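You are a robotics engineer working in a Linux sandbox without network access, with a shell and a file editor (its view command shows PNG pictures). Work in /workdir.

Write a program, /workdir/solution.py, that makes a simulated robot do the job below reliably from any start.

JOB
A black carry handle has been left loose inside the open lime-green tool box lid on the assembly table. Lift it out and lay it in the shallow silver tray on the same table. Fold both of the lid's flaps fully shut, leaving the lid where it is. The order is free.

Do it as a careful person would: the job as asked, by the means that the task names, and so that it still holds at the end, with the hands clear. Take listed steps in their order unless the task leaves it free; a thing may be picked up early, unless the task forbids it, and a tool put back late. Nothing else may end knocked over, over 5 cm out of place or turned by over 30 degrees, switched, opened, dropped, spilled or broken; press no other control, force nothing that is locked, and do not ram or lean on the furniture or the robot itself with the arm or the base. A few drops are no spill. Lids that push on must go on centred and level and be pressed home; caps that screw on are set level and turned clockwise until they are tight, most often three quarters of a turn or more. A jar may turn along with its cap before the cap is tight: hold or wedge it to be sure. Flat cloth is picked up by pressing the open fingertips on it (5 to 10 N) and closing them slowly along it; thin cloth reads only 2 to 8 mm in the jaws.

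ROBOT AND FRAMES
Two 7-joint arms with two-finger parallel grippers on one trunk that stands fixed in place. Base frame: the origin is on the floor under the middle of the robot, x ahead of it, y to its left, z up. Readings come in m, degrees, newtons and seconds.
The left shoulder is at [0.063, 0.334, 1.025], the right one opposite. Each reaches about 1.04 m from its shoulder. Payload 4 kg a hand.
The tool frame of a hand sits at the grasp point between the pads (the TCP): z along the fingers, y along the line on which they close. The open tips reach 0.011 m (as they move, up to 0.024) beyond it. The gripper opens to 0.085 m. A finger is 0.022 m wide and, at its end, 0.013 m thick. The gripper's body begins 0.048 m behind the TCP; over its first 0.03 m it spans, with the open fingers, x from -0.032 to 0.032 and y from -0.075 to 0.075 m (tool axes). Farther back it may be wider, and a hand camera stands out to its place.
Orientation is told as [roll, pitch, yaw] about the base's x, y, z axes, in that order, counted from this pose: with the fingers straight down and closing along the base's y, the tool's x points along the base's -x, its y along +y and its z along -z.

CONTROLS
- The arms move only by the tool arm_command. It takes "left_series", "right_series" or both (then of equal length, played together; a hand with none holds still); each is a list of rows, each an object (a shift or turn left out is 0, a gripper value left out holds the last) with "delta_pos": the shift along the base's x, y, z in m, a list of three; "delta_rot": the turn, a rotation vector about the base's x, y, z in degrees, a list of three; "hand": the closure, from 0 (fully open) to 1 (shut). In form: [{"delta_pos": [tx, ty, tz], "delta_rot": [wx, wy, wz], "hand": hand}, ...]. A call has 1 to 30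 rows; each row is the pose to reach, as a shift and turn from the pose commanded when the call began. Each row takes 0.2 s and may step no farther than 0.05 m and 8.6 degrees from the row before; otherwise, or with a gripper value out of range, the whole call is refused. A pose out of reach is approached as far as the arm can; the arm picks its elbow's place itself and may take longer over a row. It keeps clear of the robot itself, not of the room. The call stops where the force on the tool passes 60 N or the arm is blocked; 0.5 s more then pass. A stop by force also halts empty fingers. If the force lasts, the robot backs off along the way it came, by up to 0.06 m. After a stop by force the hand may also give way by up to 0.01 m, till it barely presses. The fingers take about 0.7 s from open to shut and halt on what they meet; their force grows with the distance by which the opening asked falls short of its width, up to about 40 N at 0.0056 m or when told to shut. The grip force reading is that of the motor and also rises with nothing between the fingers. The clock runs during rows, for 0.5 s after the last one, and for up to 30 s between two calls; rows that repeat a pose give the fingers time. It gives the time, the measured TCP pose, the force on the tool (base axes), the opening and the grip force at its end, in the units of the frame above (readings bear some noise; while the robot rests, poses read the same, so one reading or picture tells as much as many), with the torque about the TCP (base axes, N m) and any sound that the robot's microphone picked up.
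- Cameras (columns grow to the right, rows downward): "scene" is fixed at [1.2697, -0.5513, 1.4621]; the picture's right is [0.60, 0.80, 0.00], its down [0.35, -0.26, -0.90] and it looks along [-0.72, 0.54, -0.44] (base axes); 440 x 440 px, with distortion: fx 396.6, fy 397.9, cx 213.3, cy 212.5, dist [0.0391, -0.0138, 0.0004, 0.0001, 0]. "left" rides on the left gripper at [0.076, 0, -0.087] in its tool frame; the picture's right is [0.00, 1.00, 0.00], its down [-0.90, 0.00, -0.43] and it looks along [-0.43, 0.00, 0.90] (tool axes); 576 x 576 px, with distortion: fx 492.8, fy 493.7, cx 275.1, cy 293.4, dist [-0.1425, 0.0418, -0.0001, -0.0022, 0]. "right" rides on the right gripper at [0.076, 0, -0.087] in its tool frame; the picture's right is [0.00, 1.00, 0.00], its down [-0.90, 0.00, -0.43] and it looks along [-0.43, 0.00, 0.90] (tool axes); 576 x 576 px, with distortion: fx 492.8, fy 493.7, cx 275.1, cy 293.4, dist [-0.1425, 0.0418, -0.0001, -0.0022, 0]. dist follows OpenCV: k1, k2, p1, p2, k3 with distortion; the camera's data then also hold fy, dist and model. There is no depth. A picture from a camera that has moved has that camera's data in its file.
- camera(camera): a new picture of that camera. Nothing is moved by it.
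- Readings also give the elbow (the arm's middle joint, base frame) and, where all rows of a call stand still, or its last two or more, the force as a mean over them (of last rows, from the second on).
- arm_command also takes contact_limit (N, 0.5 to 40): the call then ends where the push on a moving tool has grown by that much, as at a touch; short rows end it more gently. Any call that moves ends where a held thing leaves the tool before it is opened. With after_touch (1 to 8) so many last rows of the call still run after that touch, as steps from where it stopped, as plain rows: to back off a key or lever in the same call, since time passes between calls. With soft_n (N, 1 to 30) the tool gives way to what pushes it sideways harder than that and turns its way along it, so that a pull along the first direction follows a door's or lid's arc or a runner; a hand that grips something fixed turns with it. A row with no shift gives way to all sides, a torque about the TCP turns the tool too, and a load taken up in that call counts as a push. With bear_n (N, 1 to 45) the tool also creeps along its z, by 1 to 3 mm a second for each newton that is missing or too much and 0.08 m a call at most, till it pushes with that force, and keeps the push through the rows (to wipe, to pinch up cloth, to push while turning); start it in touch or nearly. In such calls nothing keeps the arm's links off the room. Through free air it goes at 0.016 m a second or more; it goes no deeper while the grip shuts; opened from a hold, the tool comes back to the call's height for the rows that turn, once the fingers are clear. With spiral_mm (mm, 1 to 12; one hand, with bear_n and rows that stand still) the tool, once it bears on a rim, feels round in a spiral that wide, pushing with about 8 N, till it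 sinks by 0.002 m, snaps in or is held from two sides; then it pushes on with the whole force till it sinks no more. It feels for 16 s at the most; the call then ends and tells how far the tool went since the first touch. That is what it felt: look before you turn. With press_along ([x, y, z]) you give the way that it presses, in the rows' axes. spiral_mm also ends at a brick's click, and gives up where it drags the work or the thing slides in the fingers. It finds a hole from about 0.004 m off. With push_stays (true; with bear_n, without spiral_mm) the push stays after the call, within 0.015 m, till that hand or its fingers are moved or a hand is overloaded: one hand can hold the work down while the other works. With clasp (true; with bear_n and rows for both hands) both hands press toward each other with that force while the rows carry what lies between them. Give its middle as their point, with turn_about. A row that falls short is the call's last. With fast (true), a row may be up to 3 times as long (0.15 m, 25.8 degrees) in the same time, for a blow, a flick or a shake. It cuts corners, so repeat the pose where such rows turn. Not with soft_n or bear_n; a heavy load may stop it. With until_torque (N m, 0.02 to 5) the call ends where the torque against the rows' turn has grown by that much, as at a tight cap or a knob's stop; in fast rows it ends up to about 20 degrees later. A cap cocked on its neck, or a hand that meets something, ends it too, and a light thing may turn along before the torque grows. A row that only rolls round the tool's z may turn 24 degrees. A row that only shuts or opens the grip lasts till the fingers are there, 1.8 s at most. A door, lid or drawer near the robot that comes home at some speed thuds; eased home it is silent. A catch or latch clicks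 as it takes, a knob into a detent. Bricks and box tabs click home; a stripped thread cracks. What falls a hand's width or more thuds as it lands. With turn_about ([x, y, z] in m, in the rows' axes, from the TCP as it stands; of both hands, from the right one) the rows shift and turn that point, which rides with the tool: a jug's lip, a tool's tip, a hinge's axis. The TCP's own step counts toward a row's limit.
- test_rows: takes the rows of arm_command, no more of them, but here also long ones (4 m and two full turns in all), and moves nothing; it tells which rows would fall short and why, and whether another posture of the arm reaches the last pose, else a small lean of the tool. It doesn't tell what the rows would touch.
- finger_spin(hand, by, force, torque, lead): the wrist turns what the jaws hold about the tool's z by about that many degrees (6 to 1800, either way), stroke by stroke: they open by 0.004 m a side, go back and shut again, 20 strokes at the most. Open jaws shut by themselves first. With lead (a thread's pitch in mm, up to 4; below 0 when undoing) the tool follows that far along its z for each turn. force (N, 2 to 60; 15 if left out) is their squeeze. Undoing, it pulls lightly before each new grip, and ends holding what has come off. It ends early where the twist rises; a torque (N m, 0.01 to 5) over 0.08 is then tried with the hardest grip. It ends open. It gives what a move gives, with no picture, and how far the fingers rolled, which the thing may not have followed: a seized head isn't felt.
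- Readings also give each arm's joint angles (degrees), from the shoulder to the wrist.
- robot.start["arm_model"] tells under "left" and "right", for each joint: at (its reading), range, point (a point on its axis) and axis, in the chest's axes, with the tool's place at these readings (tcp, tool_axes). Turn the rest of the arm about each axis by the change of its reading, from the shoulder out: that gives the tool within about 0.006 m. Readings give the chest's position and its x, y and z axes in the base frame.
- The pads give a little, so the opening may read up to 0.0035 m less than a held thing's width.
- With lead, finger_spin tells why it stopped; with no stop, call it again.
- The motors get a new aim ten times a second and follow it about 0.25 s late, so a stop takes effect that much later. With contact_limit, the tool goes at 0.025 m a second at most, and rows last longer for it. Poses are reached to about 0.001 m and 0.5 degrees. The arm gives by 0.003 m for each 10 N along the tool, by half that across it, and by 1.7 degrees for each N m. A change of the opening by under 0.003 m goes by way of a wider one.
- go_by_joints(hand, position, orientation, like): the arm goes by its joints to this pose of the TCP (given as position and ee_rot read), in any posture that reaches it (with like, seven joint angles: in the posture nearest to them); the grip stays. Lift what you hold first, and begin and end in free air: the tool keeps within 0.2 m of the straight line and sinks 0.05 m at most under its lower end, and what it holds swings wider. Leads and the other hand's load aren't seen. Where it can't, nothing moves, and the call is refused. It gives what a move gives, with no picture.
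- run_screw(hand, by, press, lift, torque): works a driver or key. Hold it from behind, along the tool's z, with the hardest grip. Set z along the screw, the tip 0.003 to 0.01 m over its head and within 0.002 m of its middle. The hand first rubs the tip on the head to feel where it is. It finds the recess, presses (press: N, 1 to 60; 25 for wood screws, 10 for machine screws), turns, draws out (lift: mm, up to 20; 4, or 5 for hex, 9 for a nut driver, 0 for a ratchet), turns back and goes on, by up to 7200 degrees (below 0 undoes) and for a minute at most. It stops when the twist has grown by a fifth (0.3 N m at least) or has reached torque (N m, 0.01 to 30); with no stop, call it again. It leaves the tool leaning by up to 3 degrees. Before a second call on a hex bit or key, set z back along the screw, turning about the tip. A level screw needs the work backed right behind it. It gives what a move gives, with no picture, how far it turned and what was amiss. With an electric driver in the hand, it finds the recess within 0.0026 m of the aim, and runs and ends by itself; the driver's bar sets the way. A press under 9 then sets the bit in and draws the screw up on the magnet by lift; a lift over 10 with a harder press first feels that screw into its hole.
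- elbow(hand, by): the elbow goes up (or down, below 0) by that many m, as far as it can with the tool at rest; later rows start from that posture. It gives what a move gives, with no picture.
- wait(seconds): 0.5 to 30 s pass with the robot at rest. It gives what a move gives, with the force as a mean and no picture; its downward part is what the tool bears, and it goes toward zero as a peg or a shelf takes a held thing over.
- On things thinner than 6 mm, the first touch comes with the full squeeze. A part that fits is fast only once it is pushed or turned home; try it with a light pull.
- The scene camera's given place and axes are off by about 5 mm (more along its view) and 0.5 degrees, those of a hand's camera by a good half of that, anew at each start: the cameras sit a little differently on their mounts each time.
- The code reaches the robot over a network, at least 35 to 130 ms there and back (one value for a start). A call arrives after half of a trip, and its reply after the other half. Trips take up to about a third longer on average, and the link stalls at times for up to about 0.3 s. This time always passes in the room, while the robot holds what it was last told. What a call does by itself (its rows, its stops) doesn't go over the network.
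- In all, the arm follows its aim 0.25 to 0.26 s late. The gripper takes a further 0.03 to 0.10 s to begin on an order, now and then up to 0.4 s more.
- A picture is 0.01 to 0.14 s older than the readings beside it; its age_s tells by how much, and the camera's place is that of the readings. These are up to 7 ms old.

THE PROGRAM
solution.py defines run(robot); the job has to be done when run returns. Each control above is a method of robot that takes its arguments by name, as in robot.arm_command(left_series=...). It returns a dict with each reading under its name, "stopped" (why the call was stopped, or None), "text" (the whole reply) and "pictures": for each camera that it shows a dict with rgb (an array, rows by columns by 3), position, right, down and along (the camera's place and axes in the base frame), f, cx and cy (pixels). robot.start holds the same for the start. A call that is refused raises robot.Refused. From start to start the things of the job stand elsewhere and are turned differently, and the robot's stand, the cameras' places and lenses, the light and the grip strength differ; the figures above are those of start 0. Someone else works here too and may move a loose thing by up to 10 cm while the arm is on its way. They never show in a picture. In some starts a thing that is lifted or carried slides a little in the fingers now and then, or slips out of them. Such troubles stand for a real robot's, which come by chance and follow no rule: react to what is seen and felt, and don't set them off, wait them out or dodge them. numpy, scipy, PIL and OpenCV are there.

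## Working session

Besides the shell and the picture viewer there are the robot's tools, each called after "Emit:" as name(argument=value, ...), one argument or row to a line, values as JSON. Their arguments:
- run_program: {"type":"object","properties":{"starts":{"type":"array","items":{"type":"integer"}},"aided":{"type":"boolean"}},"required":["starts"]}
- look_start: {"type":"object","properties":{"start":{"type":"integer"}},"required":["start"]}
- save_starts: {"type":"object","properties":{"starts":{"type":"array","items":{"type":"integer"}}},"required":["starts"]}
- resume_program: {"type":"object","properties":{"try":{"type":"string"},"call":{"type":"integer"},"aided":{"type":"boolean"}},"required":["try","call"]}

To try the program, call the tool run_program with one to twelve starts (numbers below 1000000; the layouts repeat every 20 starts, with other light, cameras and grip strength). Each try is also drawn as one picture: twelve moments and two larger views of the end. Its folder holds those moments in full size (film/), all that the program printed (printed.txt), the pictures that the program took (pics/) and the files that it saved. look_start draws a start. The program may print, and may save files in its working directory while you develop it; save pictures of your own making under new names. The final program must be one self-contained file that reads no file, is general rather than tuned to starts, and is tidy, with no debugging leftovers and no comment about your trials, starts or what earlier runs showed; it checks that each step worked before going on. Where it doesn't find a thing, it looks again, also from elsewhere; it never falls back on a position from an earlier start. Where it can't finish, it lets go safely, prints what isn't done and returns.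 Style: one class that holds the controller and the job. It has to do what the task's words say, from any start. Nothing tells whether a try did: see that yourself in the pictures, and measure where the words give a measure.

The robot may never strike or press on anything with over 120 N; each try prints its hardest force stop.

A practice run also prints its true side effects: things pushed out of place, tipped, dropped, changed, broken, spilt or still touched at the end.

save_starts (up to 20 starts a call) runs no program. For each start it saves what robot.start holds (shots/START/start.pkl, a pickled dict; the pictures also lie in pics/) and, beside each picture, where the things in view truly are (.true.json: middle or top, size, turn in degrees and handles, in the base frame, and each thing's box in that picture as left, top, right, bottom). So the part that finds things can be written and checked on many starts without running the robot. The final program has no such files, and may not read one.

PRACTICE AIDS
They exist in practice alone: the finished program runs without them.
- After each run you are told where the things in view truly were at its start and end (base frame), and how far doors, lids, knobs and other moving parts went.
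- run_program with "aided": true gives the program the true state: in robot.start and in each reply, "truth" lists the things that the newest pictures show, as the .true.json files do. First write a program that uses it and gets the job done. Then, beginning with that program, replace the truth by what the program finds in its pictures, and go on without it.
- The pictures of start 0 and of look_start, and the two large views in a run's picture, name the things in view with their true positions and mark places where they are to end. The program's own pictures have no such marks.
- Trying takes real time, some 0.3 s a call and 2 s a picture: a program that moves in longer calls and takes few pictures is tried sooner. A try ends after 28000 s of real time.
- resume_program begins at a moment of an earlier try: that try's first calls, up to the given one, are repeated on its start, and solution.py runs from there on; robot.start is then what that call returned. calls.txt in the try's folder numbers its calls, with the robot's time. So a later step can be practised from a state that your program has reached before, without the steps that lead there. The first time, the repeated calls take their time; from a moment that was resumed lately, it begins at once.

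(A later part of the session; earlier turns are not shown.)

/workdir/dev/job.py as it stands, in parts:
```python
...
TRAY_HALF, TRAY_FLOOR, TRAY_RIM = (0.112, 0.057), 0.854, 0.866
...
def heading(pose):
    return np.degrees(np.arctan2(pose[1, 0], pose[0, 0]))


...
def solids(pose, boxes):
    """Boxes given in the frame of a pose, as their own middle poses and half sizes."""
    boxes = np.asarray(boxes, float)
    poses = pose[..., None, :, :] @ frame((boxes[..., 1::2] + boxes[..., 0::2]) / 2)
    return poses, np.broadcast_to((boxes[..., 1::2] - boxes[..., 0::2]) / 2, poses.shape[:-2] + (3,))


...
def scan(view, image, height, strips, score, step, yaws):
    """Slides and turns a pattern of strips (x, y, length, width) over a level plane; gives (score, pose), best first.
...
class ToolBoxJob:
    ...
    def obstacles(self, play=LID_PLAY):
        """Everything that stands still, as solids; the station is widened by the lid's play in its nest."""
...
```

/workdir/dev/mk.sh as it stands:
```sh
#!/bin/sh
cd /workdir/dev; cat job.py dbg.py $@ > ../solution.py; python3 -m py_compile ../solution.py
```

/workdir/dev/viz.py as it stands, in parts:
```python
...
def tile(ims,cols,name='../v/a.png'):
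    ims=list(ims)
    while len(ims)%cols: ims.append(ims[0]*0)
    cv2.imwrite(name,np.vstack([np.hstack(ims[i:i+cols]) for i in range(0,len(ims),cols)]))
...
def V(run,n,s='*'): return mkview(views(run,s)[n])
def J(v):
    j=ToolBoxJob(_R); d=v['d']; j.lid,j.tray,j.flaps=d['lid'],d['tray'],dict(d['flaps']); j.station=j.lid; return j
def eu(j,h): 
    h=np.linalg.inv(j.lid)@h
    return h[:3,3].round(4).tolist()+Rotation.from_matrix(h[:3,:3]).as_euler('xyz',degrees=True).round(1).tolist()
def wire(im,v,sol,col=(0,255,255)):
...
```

```bash
cd /workdir; cat dev/tuck.py; echo -----; cat dev/drop.py; echo ----; cat dev/dbg.py; echo ---; cat tk; cat an; cat lg
```

```text
# pushes the handle under the near press (development only)
class Tuck: left = 2; rng = None
HANDOVER_SPOTS[:] = [(x, y + 0.02) for x, y in HANDOVER_SPOTS]
_find = Dev.find_handle
def push_poses(self, x, ys, z, yaw):
    axes = turn(X, np.arange(0, 56, 2.0)) @ turn(Z, yaw) @ CAMERA_OUTWARD
    poses, k = [], None
    for y in ys:
        tools = self.station @ frame((x, y, z), axes) @ frame(-(fingertip(0) - 0.004) * Z)
        gaps = least_gap(solids(tools, gripper_boxes(np.zeros(len(tools)))), tuple(a[1:] for a in self.obstacles()), 0.02)
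        gaps = np.where(strain('left', tools) < 0, gaps, -1)
        score = gaps - 1e-5 * np.arange(len(gaps))
        lo = 0 if k is None else max(k - 2, 0)
        k = lo + int(np.argmax(score[lo:None if k is None else k + 3]))
        if gaps[k] < 0.002: break
        poses.append(tools[k])
    return poses
def push(self, x, y0, y1, z):
    for stage in range(2):
        ys = np.arange(y0, y1, 0.004)
        poses = max((push_poses(self, x, ys, z, yaw) for yaw in (-90, 0, 90)), key=len)
        if len(poses) < 4: return
        self.take_turn('left'); self.set_opening('left', 0)
        if not self.travel('left', frame(0.004 * Z) @ poses[0] @ frame(-0.04 * Z)): return
        self.slide('left', poses[0], guard=6)
        ok = ToolBoxJob.follow(self, 'left', poses, 10)
        LOG.append(f'TUCK push {ok} to y={ys[len(poses) - 1]:.3f} of {y1:.3f}')
        self.slide('left', frame(0.004 * Z) @ self.tool('left') @ frame(-0.035 * Z), guard=10)
        if len(poses) == len(ys): return
        y0 = ys[len(poses) - 1] - 0.012
def find_handle(self, expected):
    if Tuck.rng is None: Tuck.rng = np.random.default_rng(int(abs(self.robot.start['pictures']['left']['f']) * 1000))
    r = Tuck.rng; h = _find(self, expected); s = np.linalg.inv(self.station) @ h
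    if Tuck.left and np.linalg.norm(s[:2, 3] - (-0.16, 0.33)) < 0.05 and abs(s[0, 0]) > 0.95 and s[2, 3] < 0.88:
        Tuck.left -= 1
        if s[2, 2] > 0.9 and r.uniform() < 0.8:
            top = self.station @ frame((s[0, 3], s[1, 3] + 0.002, 0.892), turn(X, 10) @ CAMERA_OUTWARD) @ frame(-fingertip(0) * Z)
            self.set_opening('left', 0); self.travel('left', frame(0.02 * Z) @ top)
            self.slide('left', frame(-0.006 * Z) @ top, guard=4, step=0.002); now = self.tool('left')
            arc = [frame((0, -0.044 * (np.sin(np.radians(a - 14)) + 0.242), 0.044 * (np.cos(np.radians(a - 14)) - 0.97) - 0.0015)) @ now for a in range(0, 64, 4)]
            ToolBoxJob.follow(self, 'left', arc, 15); self.slide('left', frame(0.04 * Z) @ self.tool('left'))
            h = _find(self, h[:3, 3]); s = np.linalg.inv(self.station) @ h
        y = placed(s, HANDLE_POINTS)[:, 1].min()
        push(self, s[0, 3] + r.uniform(-0.012, 0.012), y - 0.016, r.uniform(0.425, 0.448), 0.8615)
        LOG.append('DROP tucked')
        h = _find(self, placed(self.station, [(-0.16, 0.44, 0.87)])[0])
    return h
Dev.find_handle = find_handle
_place = ToolBoxJob.plan_place
def plan_place(self, hand, holds, hold_costs, widths, to_tray):
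    if to_tray and Tuck.left: return None, None, np.inf
    return _place(self, hand, holds, hold_costs, widths, to_tray)
Dev.plan_place = plan_place
def run_(self):
    self.attempt(self.get_ready, self.find_station, self.find_tray, self.move_handle)
    LOG.append('RESULT %s tucks left %d' % ('FAIL' if 'handle' in self.undone else 'OK', Tuck.left))
Dev.run = run_
-----

# deliberate drops (development only)
class Drops: left = 6; at = None; rng = None
_deliver = Dev.deliver
def deliver(self, plan):
    if Drops.rng is None: Drops.rng = np.random.default_rng(int(abs(self.robot.start['pictures']['left']['f']) * 1000))
    Drops.at = (Drops.rng.uniform(0.08, 0.55) if plan['to_tray'] else Drops.rng.uniform(0.05, 0.42)) if Drops.left else None
    r = _deliver(self, plan); Drops.at = None
    return r
Dev.deliver = deliver
_follow = ToolBoxJob.follow
def follow(self, hand, poses, guard=None, openings=None, **o):
    if Drops.at is not None and self.holding(hand):
        pts = np.array([self.tool(hand)[:3, 3]] + [p[:3, 3] for p in poses]); d = np.cumsum(np.linalg.norm(np.diff(pts, axis=0), axis=1))
        if d[-1] > Drops.at:
            k = int(np.searchsorted(d, Drops.at)); Drops.at = None; Drops.left -= 1
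            P = list(poses[:k + 2]); P += [P[-1]] * (k + 2 - len(P)); w = self.opening(hand)
            if not _follow(self, hand, P, None, [0.0] * k + [w + 0.014] * 2): LOG.append('(cut short)')
            LOG.append(f'DROP {hand} at {fmt(self, P[k] @ self.held[hand], False)}')
            self.call('wait', seconds=0.5); self.call('arm_command', **{hand + '_series': [{'hand': 1}]}); self.holding(hand)
            return False
        Drops.at -= d[-1]
    return _follow(self, hand, poses, guard, openings, **o)
Dev.follow = follow
Dev.shut_flaps_real = Dev.shut_flaps
def run_(self):
    self.attempt(self.get_ready, self.find_station, self.find_tray, self.move_handle)
    LOG.append('RESULT %s drops left %d' % ('FAIL' if 'handle' in self.undone else 'OK', Drops.left))
Dev.run = run_
----

# ---------------------------------------------------------------- development harness
import pickle, time, functools
VERBOSE = True
LOG = []
def fmt(job, v, tool=True):
    if isinstance(v, np.ndarray) and v.shape == (4, 4):
        L = np.eye(4) if job.station is None else job.station
        w = np.linalg.inv(L) @ v
        if w[2, 2] < -0.5 and tool: return 'T' + str(np.round(w[:3, 3], 3).tolist() + np.round(coordinates(w)[3:]).astype(int).tolist())
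        return 'P' + str(np.round(w[:3, 3], 4).tolist() + np.round(Rotation.from_matrix(w[:3, :3]).as_euler('xyz', degrees=True), 1).tolist())
    if isinstance(v, np.ndarray): return str(np.round(v, 3).tolist()) if v.size < 8 else 'arr'
    if isinstance(v, dict): return 'view%d' % v['n'] if 'n' in v else '{' + ' '.join(f'{k}={fmt(job, x)}' for k, x in v.items() if k != 'handle') + '}'
    if isinstance(v, (list, tuple)): return '(' + ','.join(fmt(job, x, tool) for x in v) + ')'
    if isinstance(v, float): return '%.3f' % v
    return str(v)
class Dev(ToolBoxJob):
    truth = {}; views = []; calls = 0
    def call(self, control, **a):
        r = super().call(control, **a); Dev.calls += 1
        for t in r.get('truth') or []: self.truth[t['name']] = t
        heard = [l for l in r['text'].split('\n') if 'heard' in l or 'out of reach' in l]
        if r.get('stopped') or heard:
            h = 'left' if 'left_series' in a else 'right'
            LOG.append(f"   #{Dev.calls} t={r['t']} {h} stop={str(r.get('stopped')).split('): ')[-1][:22]} {heard} {fmt(self, self.tool(h))} F={r[h + '_ft_force']}")
        return r
    def shoot(self, hand):
        self.last = super().shoot(hand); return self.last
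    def picture(self, hand):
        v = super().picture(hand); v['n'] = len(self.views)
        self.views.append(dict(shot=dict(self.last, rgb=cv2.imencode('.jpg', self.last['rgb'], [cv2.IMWRITE_JPEG_QUALITY, 97])[1]), camera=v['camera'], free=np.packbits(v['free'] > 0.5), truth=dict(self.truth), lid=self.lid, tray=self.tray, flaps=dict(self.flaps), tool=self.tool(hand), hand=hand, opening=self.opening(hand)))
        return v
    def tr(self, name):
        t = self.truth.get(name)
        if not t: return ''
        p = np.array(t.get('centre', t.get('top'))); p = placed(np.linalg.inv(self.station), [p])[0]
        return f" TRUE {p.round(4).tolist()} yaw {t['yaw']} tilt {t.get('tilt')}"
def traced(name):
    f = getattr(ToolBoxJob, name)
    def g(self, *a, **k):
        t = time.process_time(); r = f(self, *a, **k)
        extra = ''
        if name == 'fit_any_way_up':
            if len(a[0]) == 1: return r
            self.q = r[1]
            if r[1] > 0.5: return r
        if name in ('find_handle', 'confirm_handle'): extra = f'q={self.q:.2f}' + self.tr('carry handle')
        if name == 'find_tray': extra = fmt(self, self.tray) + self.tr('weighing tray')
        if name == 'find_lid':
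            extra = f"{self.lid[:2, 3].round(4)} {np.degrees(self.lid[1, 0]):.2f} {fmt(self, list(self.flaps.values()))}"
            l, q = self.truth.get('left flap of lid number one'), self.truth.get('right flap of lid number one')
            if l and q: extra += f" TRUE {(np.array(l['pivot']) + q['pivot'])[:2] / 2} {l['now']} {q['now']}"
        if name == 'better_places': LOG.append(f'better_places n={len(r[0])} best={r[1].min(initial=99):.1f} [{time.process_time() - t:.0f}s]'); return r
        if name == 'way_out': LOG.append(f'way_out {r and len(r)}'); return r
        if name == 'take_posture' and Dev.calls < 6: return r
        if name == 'travel' and r: return r
        if name == 'look_at' and r: return r
        args = fmt(self, a) if name in ('travel', 'look_at', 'set_opening', 'spot_handle', 'flap_is_shut') else ''
        if name == 'set_opening' and a[1] > 0: return r
        LOG.append(f"#{Dev.calls} v{len(self.views)} {name}{args} -> {fmt(self, r, 'handle' not in name and 'fit' not in name)} {extra} [{time.process_time() - t:.0f}s]")
        return r
    setattr(Dev, name, g)
for _n in 'find_lid find_tray find_handle spot_handle confirm_handle plan_transfer pick deliver travel look_at set_opening flap_is_shut shift_clear tow drag better_places take_posture way_out track_tray fit_any_way_up'.split(): traced(_n)
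_fit = ToolBoxJob.fit_handle
def _fh(self, views, guess, spread, reaches):
    r = _fit(self, views, guess, spread, reaches)
    self.q = r[1]
    return r
Dev.fit_handle = _fh
def run(robot):
    job = Dev(robot)
    try:
        job.run()
    finally:
        LOG.append(f"end t={job.state['t']} calls={Dev.calls} undone={list(job.undone)} cpu={time.process_time():.0f}")
        open('log.txt', 'w').write('\n'.join(LOG) + '\n'); pickle.dump(job.views, open('views.pkl', 'wb'))

_pd = ToolBoxJob.plan_drag
def _plan_drag(self, hand, handle, shifts, costs):
    p = _pd(self, hand, handle, shifts, costs)
    if p is not None: q = p['path']; LOG.append(f"  dragplan {hand} c={p['cost']:.1f} n={len(q)} {fmt(self, q[0])} {fmt(self, q[1])} {fmt(self, q[-1])}")
    return p
Dev.plan_drag = _plan_drag
_fo = ToolBoxJob.follow
def _follow2(self, hand, poses, guard=None, openings=None, **o):
    r = _fo(self, hand, poses, guard, openings, **o)
    if guard == 12: LOG.append(f"  dragged {r} from {fmt(self, poses[0])} to {fmt(self, self.tool(hand))} F={self.state[hand + '_ft_force']}")
    return r
Dev.follow = _follow2
---
#!/usr/bin/env python3
"""tk RUN: handle history in the tuck harness"""
import sys,glob,re
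for f in sorted(glob.glob(f'/workdir/runs/{sys.argv[1]}_start*/log.txt')):
    out=[]
    for l in open(f):
        n=re.match(r'\s*#(\d+)',l); n=n.group(1) if n else ''
        if l.startswith('DROP'): out.append('\n   '+l.split()[1].upper())
        elif 'held thing left' in l: out.append('SLIP')
        elif 'find_handle' in l:
            p=eval(re.search(r'P(\[[^\]]*\])',l).group(1)); q=re.search(r'q=(\S+)',l).group(1)
            out.append('(%.3f,%.3f,%.2f r%d y%d q%s)'%(*p[:3],round(p[3]),round(p[5]),q[1:]))
        elif 'pick ->' in l: out.append('pick' if 'True' in l else 'nopick#'+n)
        elif 'dragged' in l: out.append('full' if 'True' in l else 'CUT')
        elif 'drag -> True' in l: out.append('drag#'+n)
        elif 'tow -> True' in l: out.append('tow#'+n)
        elif 'confirm_handle -> None' in l: out.append('doubt')
        elif 'flap_is_shut' in l: out.append('flap' if 'True' in l else 'NOTSHUT#'+n)
        elif l.startswith('RESULT'): out.append(l.split()[1])
    s=' '.join(out); i=s.find('\n')
    print(f.split('_start')[1][:-8],s[i:] if i>0 else s, open(f[:-7]+'printed.txt').read().strip()[-80:])
#!/usr/bin/env python3
"""an RUN: one line per start with drops, landings and anomalies"""
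import sys,glob,re
for f in sorted(glob.glob(f'/workdir/runs/{sys.argv[1]}_start*/log.txt')):
    out=[]
    for l in open(f):
        n=re.match(r'\s*#(\d+)',l); n=n.group(1) if n else ''
        if l.startswith('DROP'): out.append('D'+l[5])
        elif 'held thing left' in l: out.append('SLIP')
        elif 'find_handle' in l:
            p=eval(re.search(r'P(\[[^\]]*\])',l).group(1)); t=re.search(r'TRUE (\[[^\]]*\])',l); e=0
            if t: t=eval(t.group(1)); e=max(abs(a-b) for a,b in zip(p,t))
            out.append('(%.2f,%.2f,%.2f%s)'%(*p[:3],' ERR%.3f'%e if e>0.004 else ''))
        elif 'pick -> False' in l: out.append('nopick#'+n)
        elif 'drag -> True' in l: out.append('drag#'+n)
        elif 'tow -> True' in l: out.append('tow#'+n)
        elif 'confirm_handle -> None' in l: out.append('doubt')
        elif 'take_posture' in l: out.append('posture#'+n)
        elif 'look_at' in l: out.append('nolook#'+n)
        elif 'flap_is_shut' in l and 'False' in l: out.append('NOTSHUT#'+n)
        elif 'stop=' in l and 'stop=the force' not in l and 'stop=None' not in l: out.append(l.strip()[:70])
        elif l.startswith('RESULT'): out.append(l.split()[1])
        elif l.startswith('end'): out.append(l.split()[1]+' '+l.split('undone=')[1].split(' cpu')[0]*('RESULT' not in open(f).read()))
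    print(f.split('_start')[1][:-8],' '.join(out[1:]), open(f[:-7]+'printed.txt').read().strip().replace('Done.',''))
#!/bin/sh
grep -v "spot_handle\|set_opening\|track_tray.*True\|pick -> True\|^   #1 t\|confirm_handle -> P\|flap_is_shut.*True\|T\[-0.03.,.*0.05.,.*1.01.,.*0,.*-10,.*0\]" runs/$1_start$2/log.txt | sed 's/, /,/g; s/-0\.0,/0,/g; s/opening=/o=/; s/width=/w=/; s/ \[[0-9]s\]//; s/the force on the tool  \[\]/F/; s/ -> None / /' | cut -c1-190
```

```bash
cd /workdir/dev && ./mk.sh tuck.py && wc -l ../solution.py
```

```text
1479 ../solution.py
```

Emit:
run_program(
  starts=[191,195,194,190,193,196],
  aided=true,
)

```text
start 191: the program ran to its end; ended at 556 s after 162 calls; force stops 0; side effects: none; picture: runs/073_start191/film.png
truly, at the start (base frame, m): carry handle middle [0.69, -0.155, 0.97], turned -90.0 degrees; left flap of lid number one middle [0.753, -0.105, 1.03], turned to 91.0 degrees (shut 0.0, open 98.0); right flap of lid number one middle [0.753, -0.353, 1.03], turned to 88.0 degrees (shut 0.0, open 98.0); left closing rod middle [0.598, -0.068, 0.981], turned to -0.0 degrees (shut 0.0, open 80.0); right closing rod middle [0.598, -0.393, 0.981], turned to -0.0 degrees (shut 0.0, open 80.0)
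truly, at the end (base frame, m): carry handle middle [0.737, 0.581, 0.875], turned -95.0 degrees; weighing tray top [0.735, 0.584, 0.854], turned 175.0 degrees; left flap of lid number one middle [0.753, -0.151, 0.986], turned to -0.0 degrees (shut 0.0, open 98.0); right flap of lid number one middle [0.753, -0.31, 0.986], turned to -0.0 degrees (shut 0.0, open 98.0); weighing tray middle [0.735, 0.584, 0.858], turned 175.0 degrees; right press ram middle [0.728, 0.264, 0.948], slid to 0.0 (shut 0.0, open 0.05); left press ram middle [0.745, 0.73, 0.95], slid to 0.0 (shut 0.0, open 0.05); right closing rod middle [0.598, -0.393, 0.981], turned to -0.0 degrees (shut 0.0, open 80.0); left closing rod middle [0.598, -0.068, 0.981], turned to -0.0 degrees (shut 0.0, open 80.0); tool box lid number one middle [0.752, -0.229, 0.967], turned -90.0 degrees
truly, parts that move: left flap of lid number one turns from 0 (shut) to 98 (open) degrees: 91 at the start, -0 to 91 on the way, -0 at the end; right flap of lid number one turns from 0 (shut) to 98 (open) degrees: 88 at the start, -0 to 88 on the way, -0 at the end; left closing rod turns from 0 (shut) to 80 (open) degrees: -0 at the start, -0 to -0 on the way, -0 at the end; right closing rod turns from 0 (shut) to 80 (open) degrees: -0 at the start, -0 to -0 on the way, -0 at the end; left press ram slides from 0 (shut) to 50 (open) mm: 0 at the start, 0 to 0 on the way, 0 at the end; right press ram slides from 0 (shut) to 50 (open) mm: 0 at the start, 0 to 0 on the way, 0 at the end

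start 195: the program ran to its end; ended at 518 s after 157 calls; force stops 0; side effects: none; picture: runs/073_start195/film.png
truly, at the start (base frame, m): carry handle middle [0.627, -0.205, 0.97], turned -90.0 degrees; left flap of lid number one middle [0.692, -0.155, 1.03], turned to 91.1 degrees (shut 0.0, open 98.0); right flap of lid number one middle [0.692, -0.403, 1.03], turned to 88.0 degrees (shut 0.0, open 98.0); left closing rod middle [0.548, -0.117, 0.981], turned to -0.0 degrees (shut 0.0, open 80.0); right closing rod middle [0.548, -0.443, 0.981], turned to -0.0 degrees (shut 0.0, open 80.0); tool box lid number one middle [0.691, -0.279, 0.967], turned -90.0 degrees; right press ram middle [0.678, 0.214, 0.948], slid to 0.0 (shut 0.0, open 0.05)
truly, at the end (base frame, m): carry handle middle [0.646, 0.497, 0.868], turned 21.0 degrees; weighing tray top [0.649, 0.496, 0.854], turned -73.0 degrees; left flap of lid number one middle [0.692, -0.2, 0.986], turned to -0.0 degrees (shut 0.0, open 98.0); right flap of lid number one middle [0.692, -0.359, 0.986], turned to -0.0 degrees (shut 0.0, open 98.0); weighing tray middle [0.649, 0.496, 0.858], turned -73.0 degrees; left press ram middle [0.695, 0.68, 0.95], slid to 0.0 (shut 0.0, open 0.05); right press ram middle [0.678, 0.214, 0.948], slid to 0.0 (shut 0.0, open 0.05); right closing rod middle [0.548, -0.443, 0.981], turned to -0.0 degrees (shut 0.0, open 80.0); left closing rod middle [0.548, -0.117, 0.981], turned to -0.0 degrees (shut 0.0, open 80.0); tool box lid number one middle [0.691, -0.279, 0.967], turned -90.0 degrees
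truly, parts that move: left flap of lid number one turns from 0 (shut) to 98 (open) degrees: 91.1 at the start, -0 to 91.1 on the way, -0 at the end; right flap of lid number one turns from 0 (shut) to 98 (open) degrees: 88 at the start, -0 to 88 on the way, -0 at the end; left closing rod turns from 0 (shut) to 80 (open) degrees: -0 at the start, -0 to -0 on the way, -0 at the end; right closing rod turns from 0 (shut) to 80 (open) degrees: -0 at the start, -0 to -0 on the way, -0 at the end; right press ram slides from 0 (shut) to 50 (open) mm: 0 at the start, 0 to 0 on the way, 0 at the end; left press ram slides from 0 (shut) to 50 (open) mm: 0 at the start, 0 to 0 on the way, 0 at the end

start 194: the program ran to its end; ended at 574 s after 193 calls; force stops 0; side effects: none; picture: runs/073_start194/film.png
truly, at the start (base frame, m): carry handle middle [0.69, -0.205, 0.97], turned -90.0 degrees; weighing tray top [0.615, 0.514, 0.854], turned -149.0 degrees; left flap of lid number one middle [0.753, -0.155, 1.03], turned to 91.0 degrees (shut 0.0, open 98.0); right flap of lid number one middle [0.753, -0.403, 1.03], turned to 88.0 degrees (shut 0.0, open 98.0); left closing rod middle [0.598, -0.118, 0.981], turned to -0.0 degrees (shut 0.0, open 80.0); right closing rod middle [0.598, -0.443, 0.981], turned to -0.0 degrees (shut 0.0, open 80.0); right press ram middle [0.728, 0.214, 0.948], slid to 0.0 (shut 0.0, open 0.05)
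truly, at the end (base frame, m): carry handle middle [0.618, 0.512, 0.868], turned 121.0 degrees; weighing tray top [0.615, 0.514, 0.854], turned -149.0 degrees; left flap of lid number one middle [0.753, -0.2, 0.986], turned to -0.0 degrees (shut 0.0, open 98.0); right flap of lid number one middle [0.753, -0.36, 0.986], turned to -0.0 degrees (shut 0.0, open 98.0); weighing tray middle [0.615, 0.514, 0.858], turned -149.0 degrees; right press ram middle [0.728, 0.214, 0.948], slid to 0.0 (shut 0.0, open 0.05); left press ram middle [0.745, 0.68, 0.95], slid to 0.0 (shut 0.0, open 0.05); right closing rod middle [0.598, -0.443, 0.981], turned to -0.0 degrees (shut 0.0, open 80.0); left closing rod middle [0.598, -0.118, 0.981], turned to -0.0 degrees (shut 0.0, open 80.0); tool box lid number one middle [0.752, -0.279, 0.967], turned -90.0 degrees
truly, parts that move: left flap of lid number one turns from 0 (shut) to 98 (open) degrees: 91 at the start, -0 to 91 on the way, -0 at the end; right flap of lid number one turns from 0 (shut) to 98 (open) degrees: 88 at the start, -0 to 88 on the way, -0 at the end; left closing rod turns from 0 (shut) to 80 (open) degrees: -0 at the start, -0 to -0 on the way, -0 at the end; right closing rod turns from 0 (shut) to 80 (open) degrees: -0 at the start, -0 to -0 on the way, -0 at the end; right press ram slides from 0 (shut) to 50 (open) mm: 0 at the start, 0 to 0 on the way, 0 at the end; left press ram slides from 0 (shut) to 50 (open) mm: 0 at the start, 0 to 0 on the way, 0 at the end

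start 190: the program ran to its end; ended at 824 s after 244 calls; force stops 0; side effects: none; picture: runs/073_start190/film.png
truly, at the start (base frame, m): carry handle middle [0.652, -0.255, 0.97], turned -90.0 degrees; left flap of lid number one middle [0.715, -0.205, 1.03], turned to 91.0 degrees (shut 0.0, open 98.0); right flap of lid number one middle [0.715, -0.453, 1.03], turned to 88.0 degrees (shut 0.0, open 98.0); left closing rod middle [0.548, -0.168, 0.981], turned to -0.0 degrees (shut 0.0, open 80.0); right closing rod middle [0.548, -0.493, 0.981], turned to -0.0 degrees (shut 0.0, open 80.0); right press ram middle [0.678, 0.164, 0.948], slid to 0.0 (shut 0.0, open 0.05); tool box lid number one middle [0.714, -0.329, 0.967], turned -90.0 degrees
truly, at the end (base frame, m): carry handle middle [0.747, 0.491, 0.868], turned -130.0 degrees; weighing tray top [0.745, 0.493, 0.854], turned -40.0 degrees; left flap of lid number one middle [0.715, -0.251, 0.986], turned to -0.0 degrees (shut 0.0, open 98.0); right flap of lid number one middle [0.715, -0.41, 0.986], turned to -0.0 degrees (shut 0.0, open 98.0); weighing tray middle [0.745, 0.493, 0.858], turned -40.0 degrees; left press ram middle [0.695, 0.63, 0.95], slid to 0.0 (shut 0.0, open 0.05); right press ram middle [0.678, 0.164, 0.948], slid to 0.0 (shut 0.0, open 0.05); left closing rod middle [0.548, -0.168, 0.981], turned to -0.0 degrees (shut 0.0, open 80.0); right closing rod middle [0.548, -0.493, 0.981], turned to -0.0 degrees (shut 0.0, open 80.0); tool box lid number one middle [0.714, -0.329, 0.967], turned -90.0 degrees
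truly, parts that move: left flap of lid number one turns from 0 (shut) to 98 (open) degrees: 91 at the start, -0 to 91 on the way, -0 at the end; right flap of lid number one turns from 0 (shut) to 98 (open) degrees: 88 at the start, -0 to 88 on the way, -0 at the end; left closing rod turns from 0 (shut) to 80 (open) degrees: -0 at the start, -0 to -0 on the way, -0 at the end; right closing rod turns from 0 (shut) to 80 (open) degrees: -0 at the start, -0 to -0 on the way, -0 at the end; right press ram slides from 0 (shut) to 50 (open) mm: 0 at the start, 0 to 0 on the way, 0 at the end; left press ram slides from 0 (shut) to 50 (open) mm: 0 at the start, 0 to 0 on the way, 0 at the end

start 193: the program ran to its end; ended at 618 s after 190 calls; force stops 0; side effects: none; picture: runs/073_start193/film.png
truly, at the start (base frame, m): carry handle middle [0.69, -0.255, 0.97], turned -90.0 degrees; weighing tray top [0.559, 0.51, 0.854], turned 141.0 degrees; left flap of lid number one middle [0.753, -0.205, 1.03], turned to 91.0 degrees (shut 0.0, open 98.0); right flap of lid number one middle [0.753, -0.453, 1.03], turned to 88.0 degrees (shut 0.0, open 98.0); left closing rod middle [0.598, -0.168, 0.981], turned to -0.0 degrees (shut 0.0, open 80.0); right closing rod middle [0.598, -0.493, 0.981], turned to -0.0 degrees (shut 0.0, open 80.0)
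truly, at the end (base frame, m): carry handle middle [0.556, 0.505, 0.868], turned 56.0 degrees; weighing tray top [0.559, 0.51, 0.854], turned 141.0 degrees; left flap of lid number one middle [0.753, -0.251, 0.986], turned to -0.0 degrees (shut 0.0, open 98.0); right flap of lid number one middle [0.753, -0.41, 0.986], turned to -0.0 degrees (shut 0.0, open 98.0); weighing tray middle [0.559, 0.51, 0.858], turned 141.0 degrees; left press ram middle [0.745, 0.63, 0.95], slid to 0.0 (shut 0.0, open 0.05); left closing rod middle [0.598, -0.168, 0.981], turned to -0.0 degrees (shut 0.0, open 80.0); right press ram middle [0.728, 0.164, 0.948], slid to 0.0 (shut 0.0, open 0.05); right closing rod middle [0.598, -0.493, 0.981], turned to -0.0 degrees (shut 0.0, open 80.0); tool box lid number one middle [0.752, -0.33, 0.967], turned -90.0 degrees
truly, parts that move: left flap of lid number one turns from 0 (shut) to 98 (open) degrees: 91 at the start, -0 to 91.1 on the way, -0 at the end; right flap of lid number one turns from 0 (shut) to 98 (open) degrees: 88 at the start, -0 to 88 on the way, -0 at the end; left closing rod turns from 0 (shut) to 80 (open) degrees: -0 at the start, -0 to -0 on the way, -0 at the end; right closing rod turns from 0 (shut) to 80 (open) degrees: -0 at the start, -0 to -0 on the way, -0 at the end; left press ram slides from 0 (shut) to 50 (open) mm: 0 at the start, 0 to 0 on the way, 0 at the end; right press ram slides from 0 (shut) to 50 (open) mm: 0 at the start, 0 to 0 on the way, 0 at the end

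start 196: the program ran to its end; ended at 79 s after 34 calls; force stops 0; side effects: none; picture: runs/073_start196/film.png
truly, at the start (base frame, m): carry handle middle [0.64, -0.255, 0.97], turned -90.0 degrees; left flap of lid number one middle [0.703, -0.205, 1.03], turned to 91.0 degrees (shut 0.0, open 98.0); right flap of lid number one middle [0.703, -0.453, 1.03], turned to 88.0 degrees (shut 0.0, open 98.0); left closing rod middle [0.548, -0.168, 0.981], turned to -0.0 degrees (shut 0.0, open 80.0); right press ram middle [0.678, 0.164, 0.948], slid to 0.0 (shut 0.0, open 0.05); right closing rod middle [0.548, -0.493, 0.981], turned to -0.0 degrees (shut 0.0, open 80.0)
truly, at the end (base frame, m): carry handle middle [0.64, -0.255, 0.97], turned -90.0 degrees; left flap of lid number one middle [0.703, -0.205, 1.03], turned to 91.0 degrees (shut 0.0, open 98.0); right flap of lid number one middle [0.703, -0.453, 1.03], turned to 88.0 degrees (shut 0.0, open 98.0); left closing rod middle [0.548, -0.168, 0.981], turned to -0.0 degrees (shut 0.0, open 80.0); right closing rod middle [0.548, -0.493, 0.981], turned to -0.0 degrees (shut 0.0, open 80.0); tool box lid number one middle [0.702, -0.329, 0.967], turned -90.0 degrees; right press ram middle [0.678, 0.164, 0.948], slid to 0.0 (shut 0.0, open 0.05)
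truly, parts that move: left flap of lid number one turns from 0 (shut) to 98 (open) degrees: 91 at the start, 91 to 91 on the way, 91 at the end; right flap of lid number one turns from 0 (shut) to 98 (open) degrees: 88 at the start, 88 to 88 on the way, 88 at the end; left closing rod turns from 0 (shut) to 80 (open) degrees: -0 at the start, -0 to -0 on the way, -0 at the end; right press ram slides from 0 (shut) to 50 (open) mm: 0 at the start, 0 to 0 on the way, 0 at the end; right closing rod turns from 0 (shut) to 80 (open) degrees: -0 at the start, -0 to -0 on the way, -0 at the end; left press ram slides from 0 (shut) to 50 (open) mm: 0 at the start, 0 to 0 on the way, 0 at the end
Stopped: the tray is not to be seen.
```

```bash
cd /workdir; cat runs/073_start196/log.txt; cat runs/073_start196/calls.txt | cut -c1-200; ls runs/073_start196/pics; ./tk 073; ls runs | grep 196
```

```text
   #1 t=0.8 left stop=None ['left hand out of reach, approached as far as the arm can: row 1 (row 1: joint 6 at its end (1 is at the shoulder); short by 0.006 m and 0.0 degrees)'] T[0.459, 0.01, 1.213, 180, 0, 0] F=[-0.1, 0.0, -0.4]
#11 v3 find_lid -> None [ 0.7016 -0.3294] -0.02 (90.651,88.183) TRUE [ 0.702 -0.33 ] 91.0 88.0 [2s]
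#18 v6 track_tray -> False  [6s]
#20 v7 track_tray -> False  [2s]
#26 v10 track_tray -> False  [6s]
#32 v13 track_tray -> False  [5s]
#34 v14 track_tray -> False  [2s]
RESULT FAIL tucks left 2
end t=78.9 calls=34 undone=['handle', 1, -1] cpu=24
1 0.8 s arm_command
2 7.7 s go_by_joints
3 7.8 s camera
4 16.4 s go_by_joints
5 16.4 s camera
6 17.4 s arm_command
7 17.5 s camera
8 21.2 s arm_command
9 21.3 s camera
10 23.6 s arm_command
11 23.7 s camera
12 26.0 s arm_command
13 27.6 s arm_command
14 27.6 s camera
15 31.6 s arm_command
16 31.6 s camera
17 37.4 s arm_command
18 37.5 s camera
19 43.5 s arm_command
20 43.5 s camera
21 48.1 s arm_command
22 48.1 s camera
23 51.8 s arm_command
24 52.0 s camera
25 56.4 s arm_command
26 56.5 s camera
27 60.6 s arm_command
28 60.7 s camera
29 65.1 s arm_command
30 65.1 s camera
31 70.2 s arm_command
32 70.2 s camera
33 78.9 s arm_command
34 79.0 s camera
000_left.json
000_left.png
000_right.json
000_right.png
000_scene.json
000_scene.png
004_left.json
004_left.png
007_right.json
007_right.png
009_right.json
009_right.png
011_right.json
011_right.png
014_right.json
014_right.png
017_left.json
017_left.png
020_left.json
020_left.png
023_left.json
023_left.png
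026_left.json
026_left.png
028_left.json
028_left.png
031_left.json
031_left.png
033_left.json
033_left.png
036_left.json
036_left.png
038_left.json
038_left.png
041_left.json
041_left.png
044_left.json
044_left.png
190 
   TUCKED (-0.172,0.455,0.87 r180 y5 q.81) flap flap (-0.172,0.454,0.87 r180 y5 q.81) full drag#147 (-0.162,0.346,0.87 r-180 y2 q.57) 
   TUCKED (-0.185,0.444,0.87 r-180 y15 q.76) full drag#178 (-0.166,0.377,0.87 r180 y14 q.69) pick SLIP (-0.307,0.272,0.87 r-180 y18 q.72) pick SLIP (-0.068,0.746,0.86 r90 y116 q.80) pick (0.032,0.819,0.87 r-90 y140 q.75) OK 
191 
   TUCKED (-0.161,0.452,0.86 r90 y179 q.73) flap flap (-0.161,0.452,0.86 r-90 y-1 q.76) full drag#110 (-0.158,0.342,0.86 r90 y173 q.66) 
   TUCKED (-0.146,0.444,0.86 r90 y162 q.75) pick (-0.013,0.811,0.88 r-180 y175 q.72) OK 
193 
   TUCKED (-0.163,0.450,0.86 r-90 y1 q.70) flap flap (-0.163,0.450,0.86 r-90 y0 q.76) full drag#141 (-0.157,0.343,0.86 r90 y175 q.68) 
   TUCKED (-0.146,0.445,0.86 r90 y164 q.76) pick (-0.197,0.836,0.87 r90 y146 q.67) OK 
194 
   TUCKED (-0.126,0.318,0.87 r0 y1 q.77) pick (-0.159,0.330,0.87 r0 y0 q.78) (-0.160,0.326,0.86 r90 y0 q.73) 
   TUCKED (-0.157,0.454,0.86 r90 y1 q.76) flap flap (-0.157,0.455,0.86 r90 y1 q.84) full drag#163 (-0.153,0.346,0.86 r-90 y175 q.78) pick (-0.131,0.792,0.87 r90 y31 q.72) OK 
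195 
   TUCKED (-0.159,0.452,0.86 r90 y178 q.77) flap flap (-0.159,0.451,0.86 r90 y179 q.76) full drag#109 (-0.149,0.343,0.86 r90 y173 q.66) 
   TUCKED (-0.130,0.437,0.86 r90 y146 q.67) pick (-0.043,0.778,0.87 r90 y111 q.66) OK 
196 FAIL Stopped: the tray is not to be seen.
072_start196
073_start196
```

View /workdir/runs/073_start196/film.png

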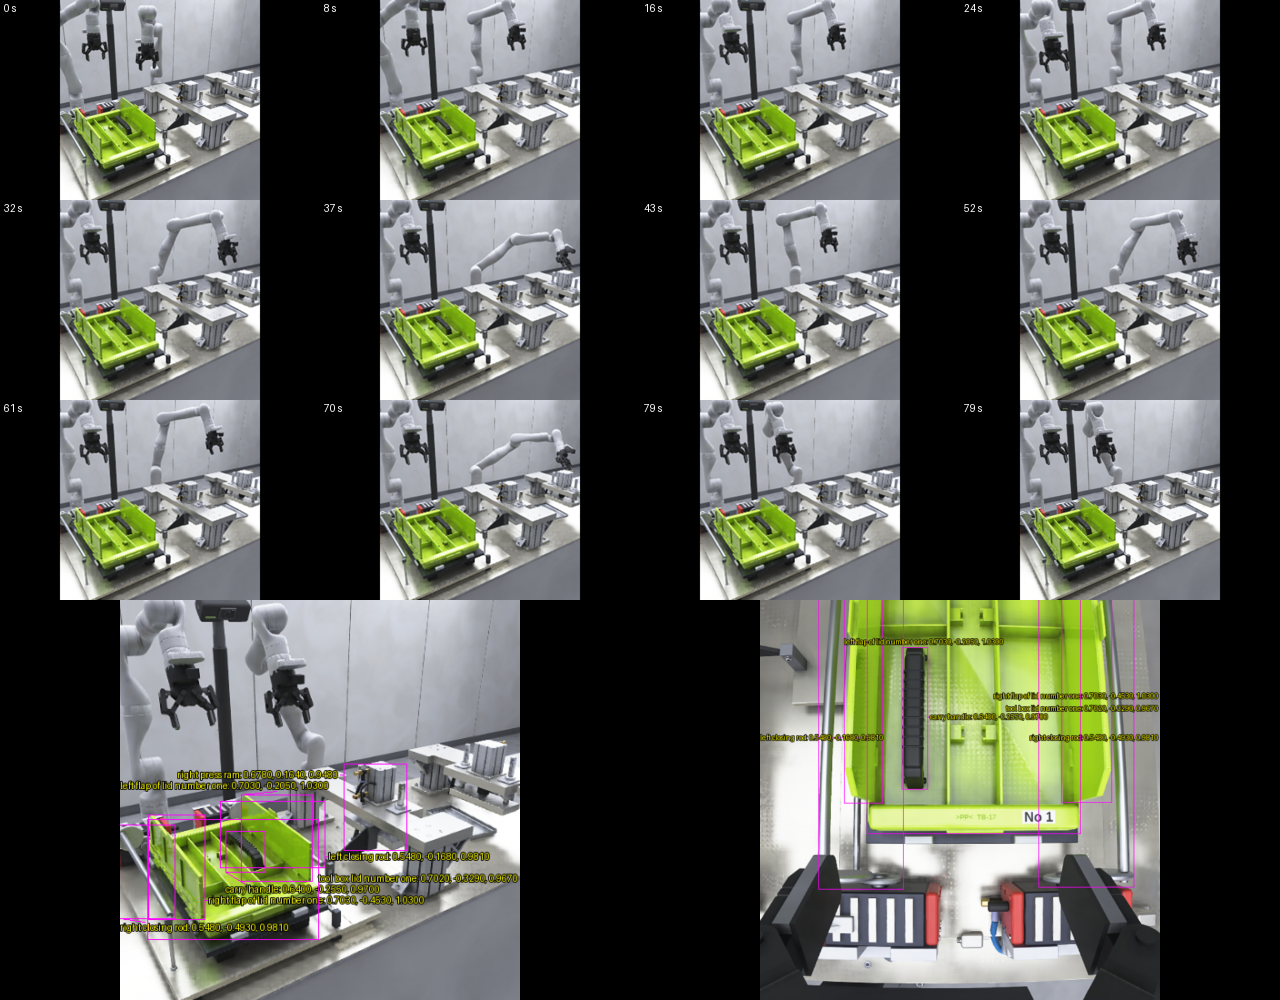

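```bash
cd /workdir; head -12 runs/072_start196/log.txt; cat dev/sheet.py; cat dev/viz.py; python3 dev/sheet.py 073_start196 17 20 23 26 28 31 33 36 38 41 44
```

```text
   #1 t=0.8 left stop=None ['left hand out of reach, approached as far as the arm can: row 1 (row 1: joint 6 at its end (1 is at the shoulder); short by 0.006 m and 0.0 degrees)'] T[0.459, 0.009, 1.213, 180, 0, 0] F=[-0.2, 0.1, -0.3]
#11 v3 find_lid -> None [ 0.7025 -0.3291] -0.03 (90.767,88.195) TRUE [ 0.702 -0.33 ] 91.0 88.0 [2s]
#18 v6 track_tray -> False  [7s]
#20 v7 track_tray -> False  [2s]
#24 v9 track_tray -> True  [5s]
#24 v9 find_tray -> None P[-0.0305, 0.8863, 0.854, 0.0, 0.0, 172.0] TRUE [-0.0331, 0.886, 0.858] yaw 172.0 tilt 0 [14s]
#27 v10 spot_handle(view9) -> (P[-0.062, 0.0744, 0.97, 0.0, -0.0, 0.1])  [3s]
#29 v11 find_handle -> P[-0.0628, 0.0743, 0.9701, -0.0, 0.0, 0.1] q=0.74 TRUE [-0.0626, 0.074, 0.97] yaw -90.0 tilt 0 [7s]
#29 v11 plan_transfer -> {hand=right grasp=T[-0.063, 0.071, 0.989, 0, 0, 16] opening=0.037 width=0.028 grip_cost=6.125 place=T[-0.16, 0.327, 0.89, 0, 0, 16] to_tray=False cost=21.153}  [6s]
#32 v12 confirm_handle -> P[-0.0622, 0.0749, 0.9698, -0.0, 0.0, -0.8] q=0.64 TRUE [-0.0626, 0.074, 0.97] yaw -90.0 tilt 0 [0s]
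#35 v13 confirm_handle -> P[-0.0635, 0.0747, 0.9696, 0.0, 0.1, -0.3] q=0.62 TRUE [-0.0626, 0.074, 0.97] yaw -90.0 tilt 0 [0s]
#36 v13 set_opening(right,0) -> 0.029  [0s]
import sys,cv2,numpy as np,glob
run=sys.argv[1]; ims=[]
for n in sys.argv[2:]:
    f=glob.glob(f'/workdir/runs/{run}/pics/{int(n):03d}_*.png')[0]; im=cv2.resize(cv2.imread(f),(320,320),interpolation=cv2.INTER_AREA); cv2.putText(im,n,(5,20),0,0.7,(0,0,255),2); ims.append(im)
while len(ims)%4: ims.append(ims[0]*0)
cv2.imwrite('/workdir/v/a.png',np.vstack([np.hstack(ims[i:i+4]) for i in range(0,len(ims),4)]))
from job import *
def draw(view,feature,parts,screens=None,scale=2,crop=True,size=None):
    im=np.uint8(np.clip(view['rgb'][...,::-1],0,255)).copy(); im=np.uint8(im*(0.6+0.4*view['free'][...,None]))
    im=cv2.resize(im,None,fx=scale,fy=scale,interpolation=cv2.INTER_CUBIC)
    w,n=outline(view,parts,screens); px=project(view,w@np.vstack(parts))
    if len(px):
      m,pk=edge_offsets(view[feature],px,n,3)
      for p,a,b in zip(px,m,pk):
        cv2.circle(im,tuple(np.int32(((p+.5)*scale-.5)*16)),18,(255,0,255) if b>.15 and abs(a)<1.5 else (0,0,255) if b>.15 else (255,100,0),-1,cv2.LINE_AA,4)
    if crop:
        q=project(view,np.vstack(parts)).clip(0,639)*scale; c=(q.min(0)+q.max(0))/2; h=int(max(q.max(0)-q.min(0))/2+20)
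        im=cv2.getRectSubPix(im,(2*h,2*h),tuple(map(float,c)))
    return cv2.resize(im,(size,size),interpolation=cv2.INTER_AREA) if size else im
def hp(H): return [placed(H,p) for p in HANDLE_PARTS]
def tile(ims,cols,name='../v/a.png'):
    ims=list(ims)
    while len(ims)%cols: ims.append(ims[0]*0)
    cv2.imwrite(name,np.vstack([np.hstack(ims[i:i+cols]) for i in range(0,len(ims),cols)]))
import pickle,glob
class _R: start=pickle.load(open('../shots/0/start.pkl','rb'))
_c={}
def views(run,s='*'):
    f=glob.glob(f'../runs/{run:03d}_start{s}/views.pkl')[0]
    if f not in _c: _c[f]=pickle.load(open(f,'rb'))
    return _c[f]
def mkview(d):
    if d['shot']['rgb'].ndim<3: d['shot']['rgb']=cv2.imdecode(d['shot']['rgb'],1)
    v=ToolBoxJob.undistorted(d['shot'],d['camera']); sh=d['shot']
    lens=np.array([[sh['f'],0,sh['cx']],[0,sh['fy'],sh['cy']],[0,0,1]]); ideal=np.array([[FOCAL,0,320],[0,FOCAL,320],[0,0,1.]])
    u,w=cv2.initUndistortRectifyMap(lens,np.array(sh['dist'],float),None,ideal,(640,640),cv2.CV_32FC1)
    v['rgb']=cv2.remap(sh['rgb'],u,w,cv2.INTER_LINEAR).astype(np.float32)
    v['free']=np.unpackbits(d['free']).reshape(640,640).astype(np.float32); v['truth']=d['truth']; v['d']=d
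    return v
def V(run,n,s='*'): return mkview(views(run,s)[n])
def J(v):
    j=ToolBoxJob(_R); d=v['d']; j.lid,j.tray,j.flaps=d['lid'],d['tray'],dict(d['flaps']); j.station=j.lid; return j
def eu(j,h): 
    h=np.linalg.inv(j.lid)@h
    return h[:3,3].round(4).tolist()+Rotation.from_matrix(h[:3,:3]).as_euler('xyz',degrees=True).round(1).tolist()
def wire(im,v,sol,col=(0,255,255)):
    for P,h in zip(*sol):
        c=placed(P,corners(np.ravel(np.c_[-h,h])))
        for a,b in itertools.combinations(range(8),2):
            if bin(a^b).count('1')==1:
                pts=np.linspace(c[a],c[b],12); loc=(pts-v['camera'][:3,3])@v['camera'][:3,2]; q=project(v,pts[loc>0.05])
                if len(q)>1: cv2.polylines(im,[np.int32(q*16)],False,col,1,cv2.LINE_AA,4)
    return im
```

View /workdir/v/a.png

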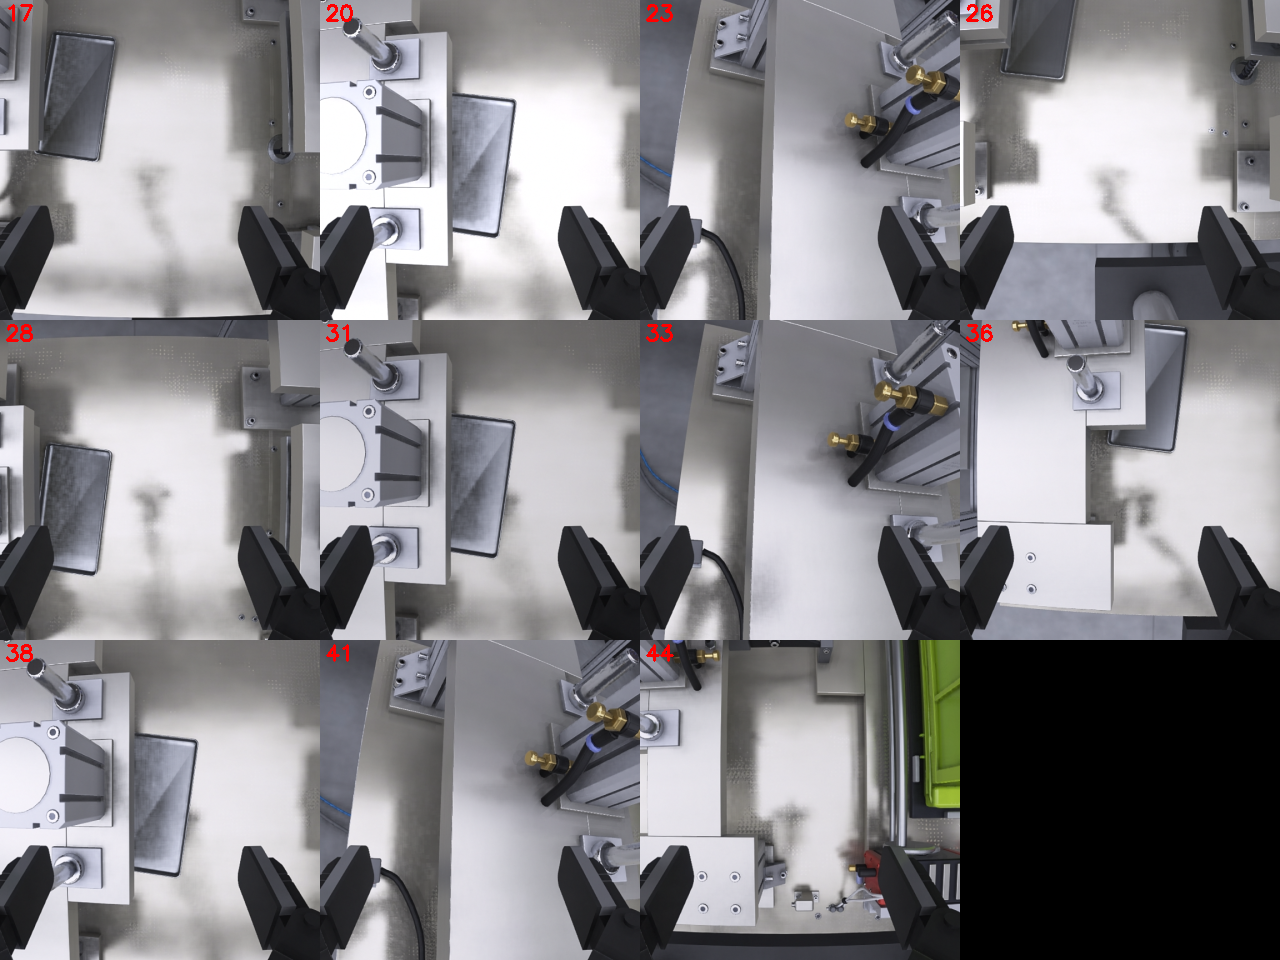

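```bash
cd /workdir/dev; cat > t80.py <<'E'
from viz import *
import time
def raw(view):
    length, width = TRAY_HALF
    strips = [(x * length, y * width, 0.065, 0.004) for x in (-0.62, 0, 0.62) for y in (-1, 1)]
    strips += [(x * length, y * width, 0.004, 0.045) for x in (-1, 1) for y in (-0.45, 0.45)]
    def score(means):
        return np.sqrt(np.nan_to_num(means, nan=0.04).clip(0)).mean(axis=0) ** 2
    c = scan(view, view['lines'], TRAY_RIM - 0.004, strips, score, 0.003, range(0, 180, 3))
    _, rough = c[0]
    yaws = heading(rough) + np.arange(-3, 4)
    return scan(view, view['lines'], TRAY_RIM - 0.004, strips, score, 0.0015, yaws)[0]
if __name__=='__main__':
  ims=[]
  for n in range(3,14):
    v=V(73,n,196); j=J(v); val,t=raw(v)
    print(n,round(val,3),eu(j,t), 'cam',eu(j,v['camera'])[:3])
    im=np.uint8(v['rgb'][...,::-1]).copy(); wire(im,v,j.obstacles(0)); wire(im,v,solids(t,[(-.112,.112,-.057,.057,-.008,.004)]),(255,0,255)); ims.append(cv2.resize(im,(426,426),interpolation=cv2.INTER_AREA))
  tile(ims[:6],3)
E
python3 t80.py; cat trays.json | head -c 1500
```

```text
3 0.311 [-0.0279, 0.8849, 0.862, 0.0, 0.0, 173.0] cam [-0.1485, 0.7455, 1.3515]
4 0.191 [0.0084, 1.0146, 0.862, 0.0, 0.0, 0.0] cam [-0.026, 0.8391, 1.3099]
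5 0.15 [0.1178, 0.7201, 0.862, 0.0, 0.0, 111.0] cam [-0.1227, 1.1716, 1.219]
6 0.143 [-0.0336, 0.8849, 0.862, 0.0, 0.0, 173.0] cam [-0.3043, 0.754, 1.3506]
7 0.269 [-0.0294, 0.8849, 0.862, 0.0, 0.0, 173.0] cam [0.0243, 0.7403, 1.3478]
8 0.188 [0.0093, 1.017, 0.862, 0.0, 0.0, 0.0] cam [-0.028, 0.8362, 1.3132]
9 0.172 [0.1144, 0.7708, 0.862, 0.0, 0.0, 114.0] cam [-0.1226, 1.139, 1.2366]
10 0.25 [-0.0267, 0.8871, 0.862, 0.0, 0.0, 172.0] cam [-0.2015, 0.8995, 1.3446]
11 0.186 [0.0078, 1.0123, 0.862, 0.0, 0.0, 0.0] cam [-0.0257, 0.8396, 1.312]
12 0.149 [0.2845, 0.691, 0.862, 0.0, 0.0, 83.0] cam [-0.1233, 1.1708, 1.2173]
13 0.139 [-0.0944, 0.1391, 0.862, 0.0, 0.0, 0.0] cam [-0.1995, 0.3224, 1.3512]
{"1": [-0.2201, 0.741, 24.0, 0.6944, -0.2802], "0": [-0.0766, 0.8668, 154.0, 0.7021, -0.2789], "2": [-0.2918, 0.6294, 15.9, 0.7114, -0.2289], "3": [0.0439, 0.8585, 142.0, 0.7506, -0.3303], "4": [-0.1594, 0.6385, 22.0, 0.7544, -0.2292], "5": [-0.0811, 0.7292, 21.1, 0.7518, -0.2784], "6": [-0.1067, 0.7765, 78.9, 0.7516, -0.2791], "7": [-0.0883, 0.8179, 63.9, 0.7036, -0.3291], "9": [-0.2292, 0.8415, 81.0, 0.76, -0.3301], "10": [0.0348, 0.8247, 139.9, 0.7126, -0.3325], "11": [-0.0146, 0.8144, 175.0, 0.7513, -0.2292], "12": [-0.318, 0.7589, 163.0, 0.7024, -0.3304], "13": [-0.1919, 0.8418, 140.9, 0.753, -0.3305], "14": [-0.1323, 0.7932, 31.0, 0.7509, -0.2797], "8": [-0.1889, 0.6778, 30.1, 0.7507, -0.3286], "15": [-0.041, 0.7749, 107.0, 0.6916, -0.2788], "16": [-0.0298, 0.8888, 172.8, 0.7034, -0.3313], "17": [0.0376, 0.6955, 0.0, 0.7012, -0.2783], "18": [0.0224, 0.6408, 20.9, 0.7504, -0.2796], "19": [-0.0582, 0.6206, 16.1, 0.651, -0.2798]}
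```

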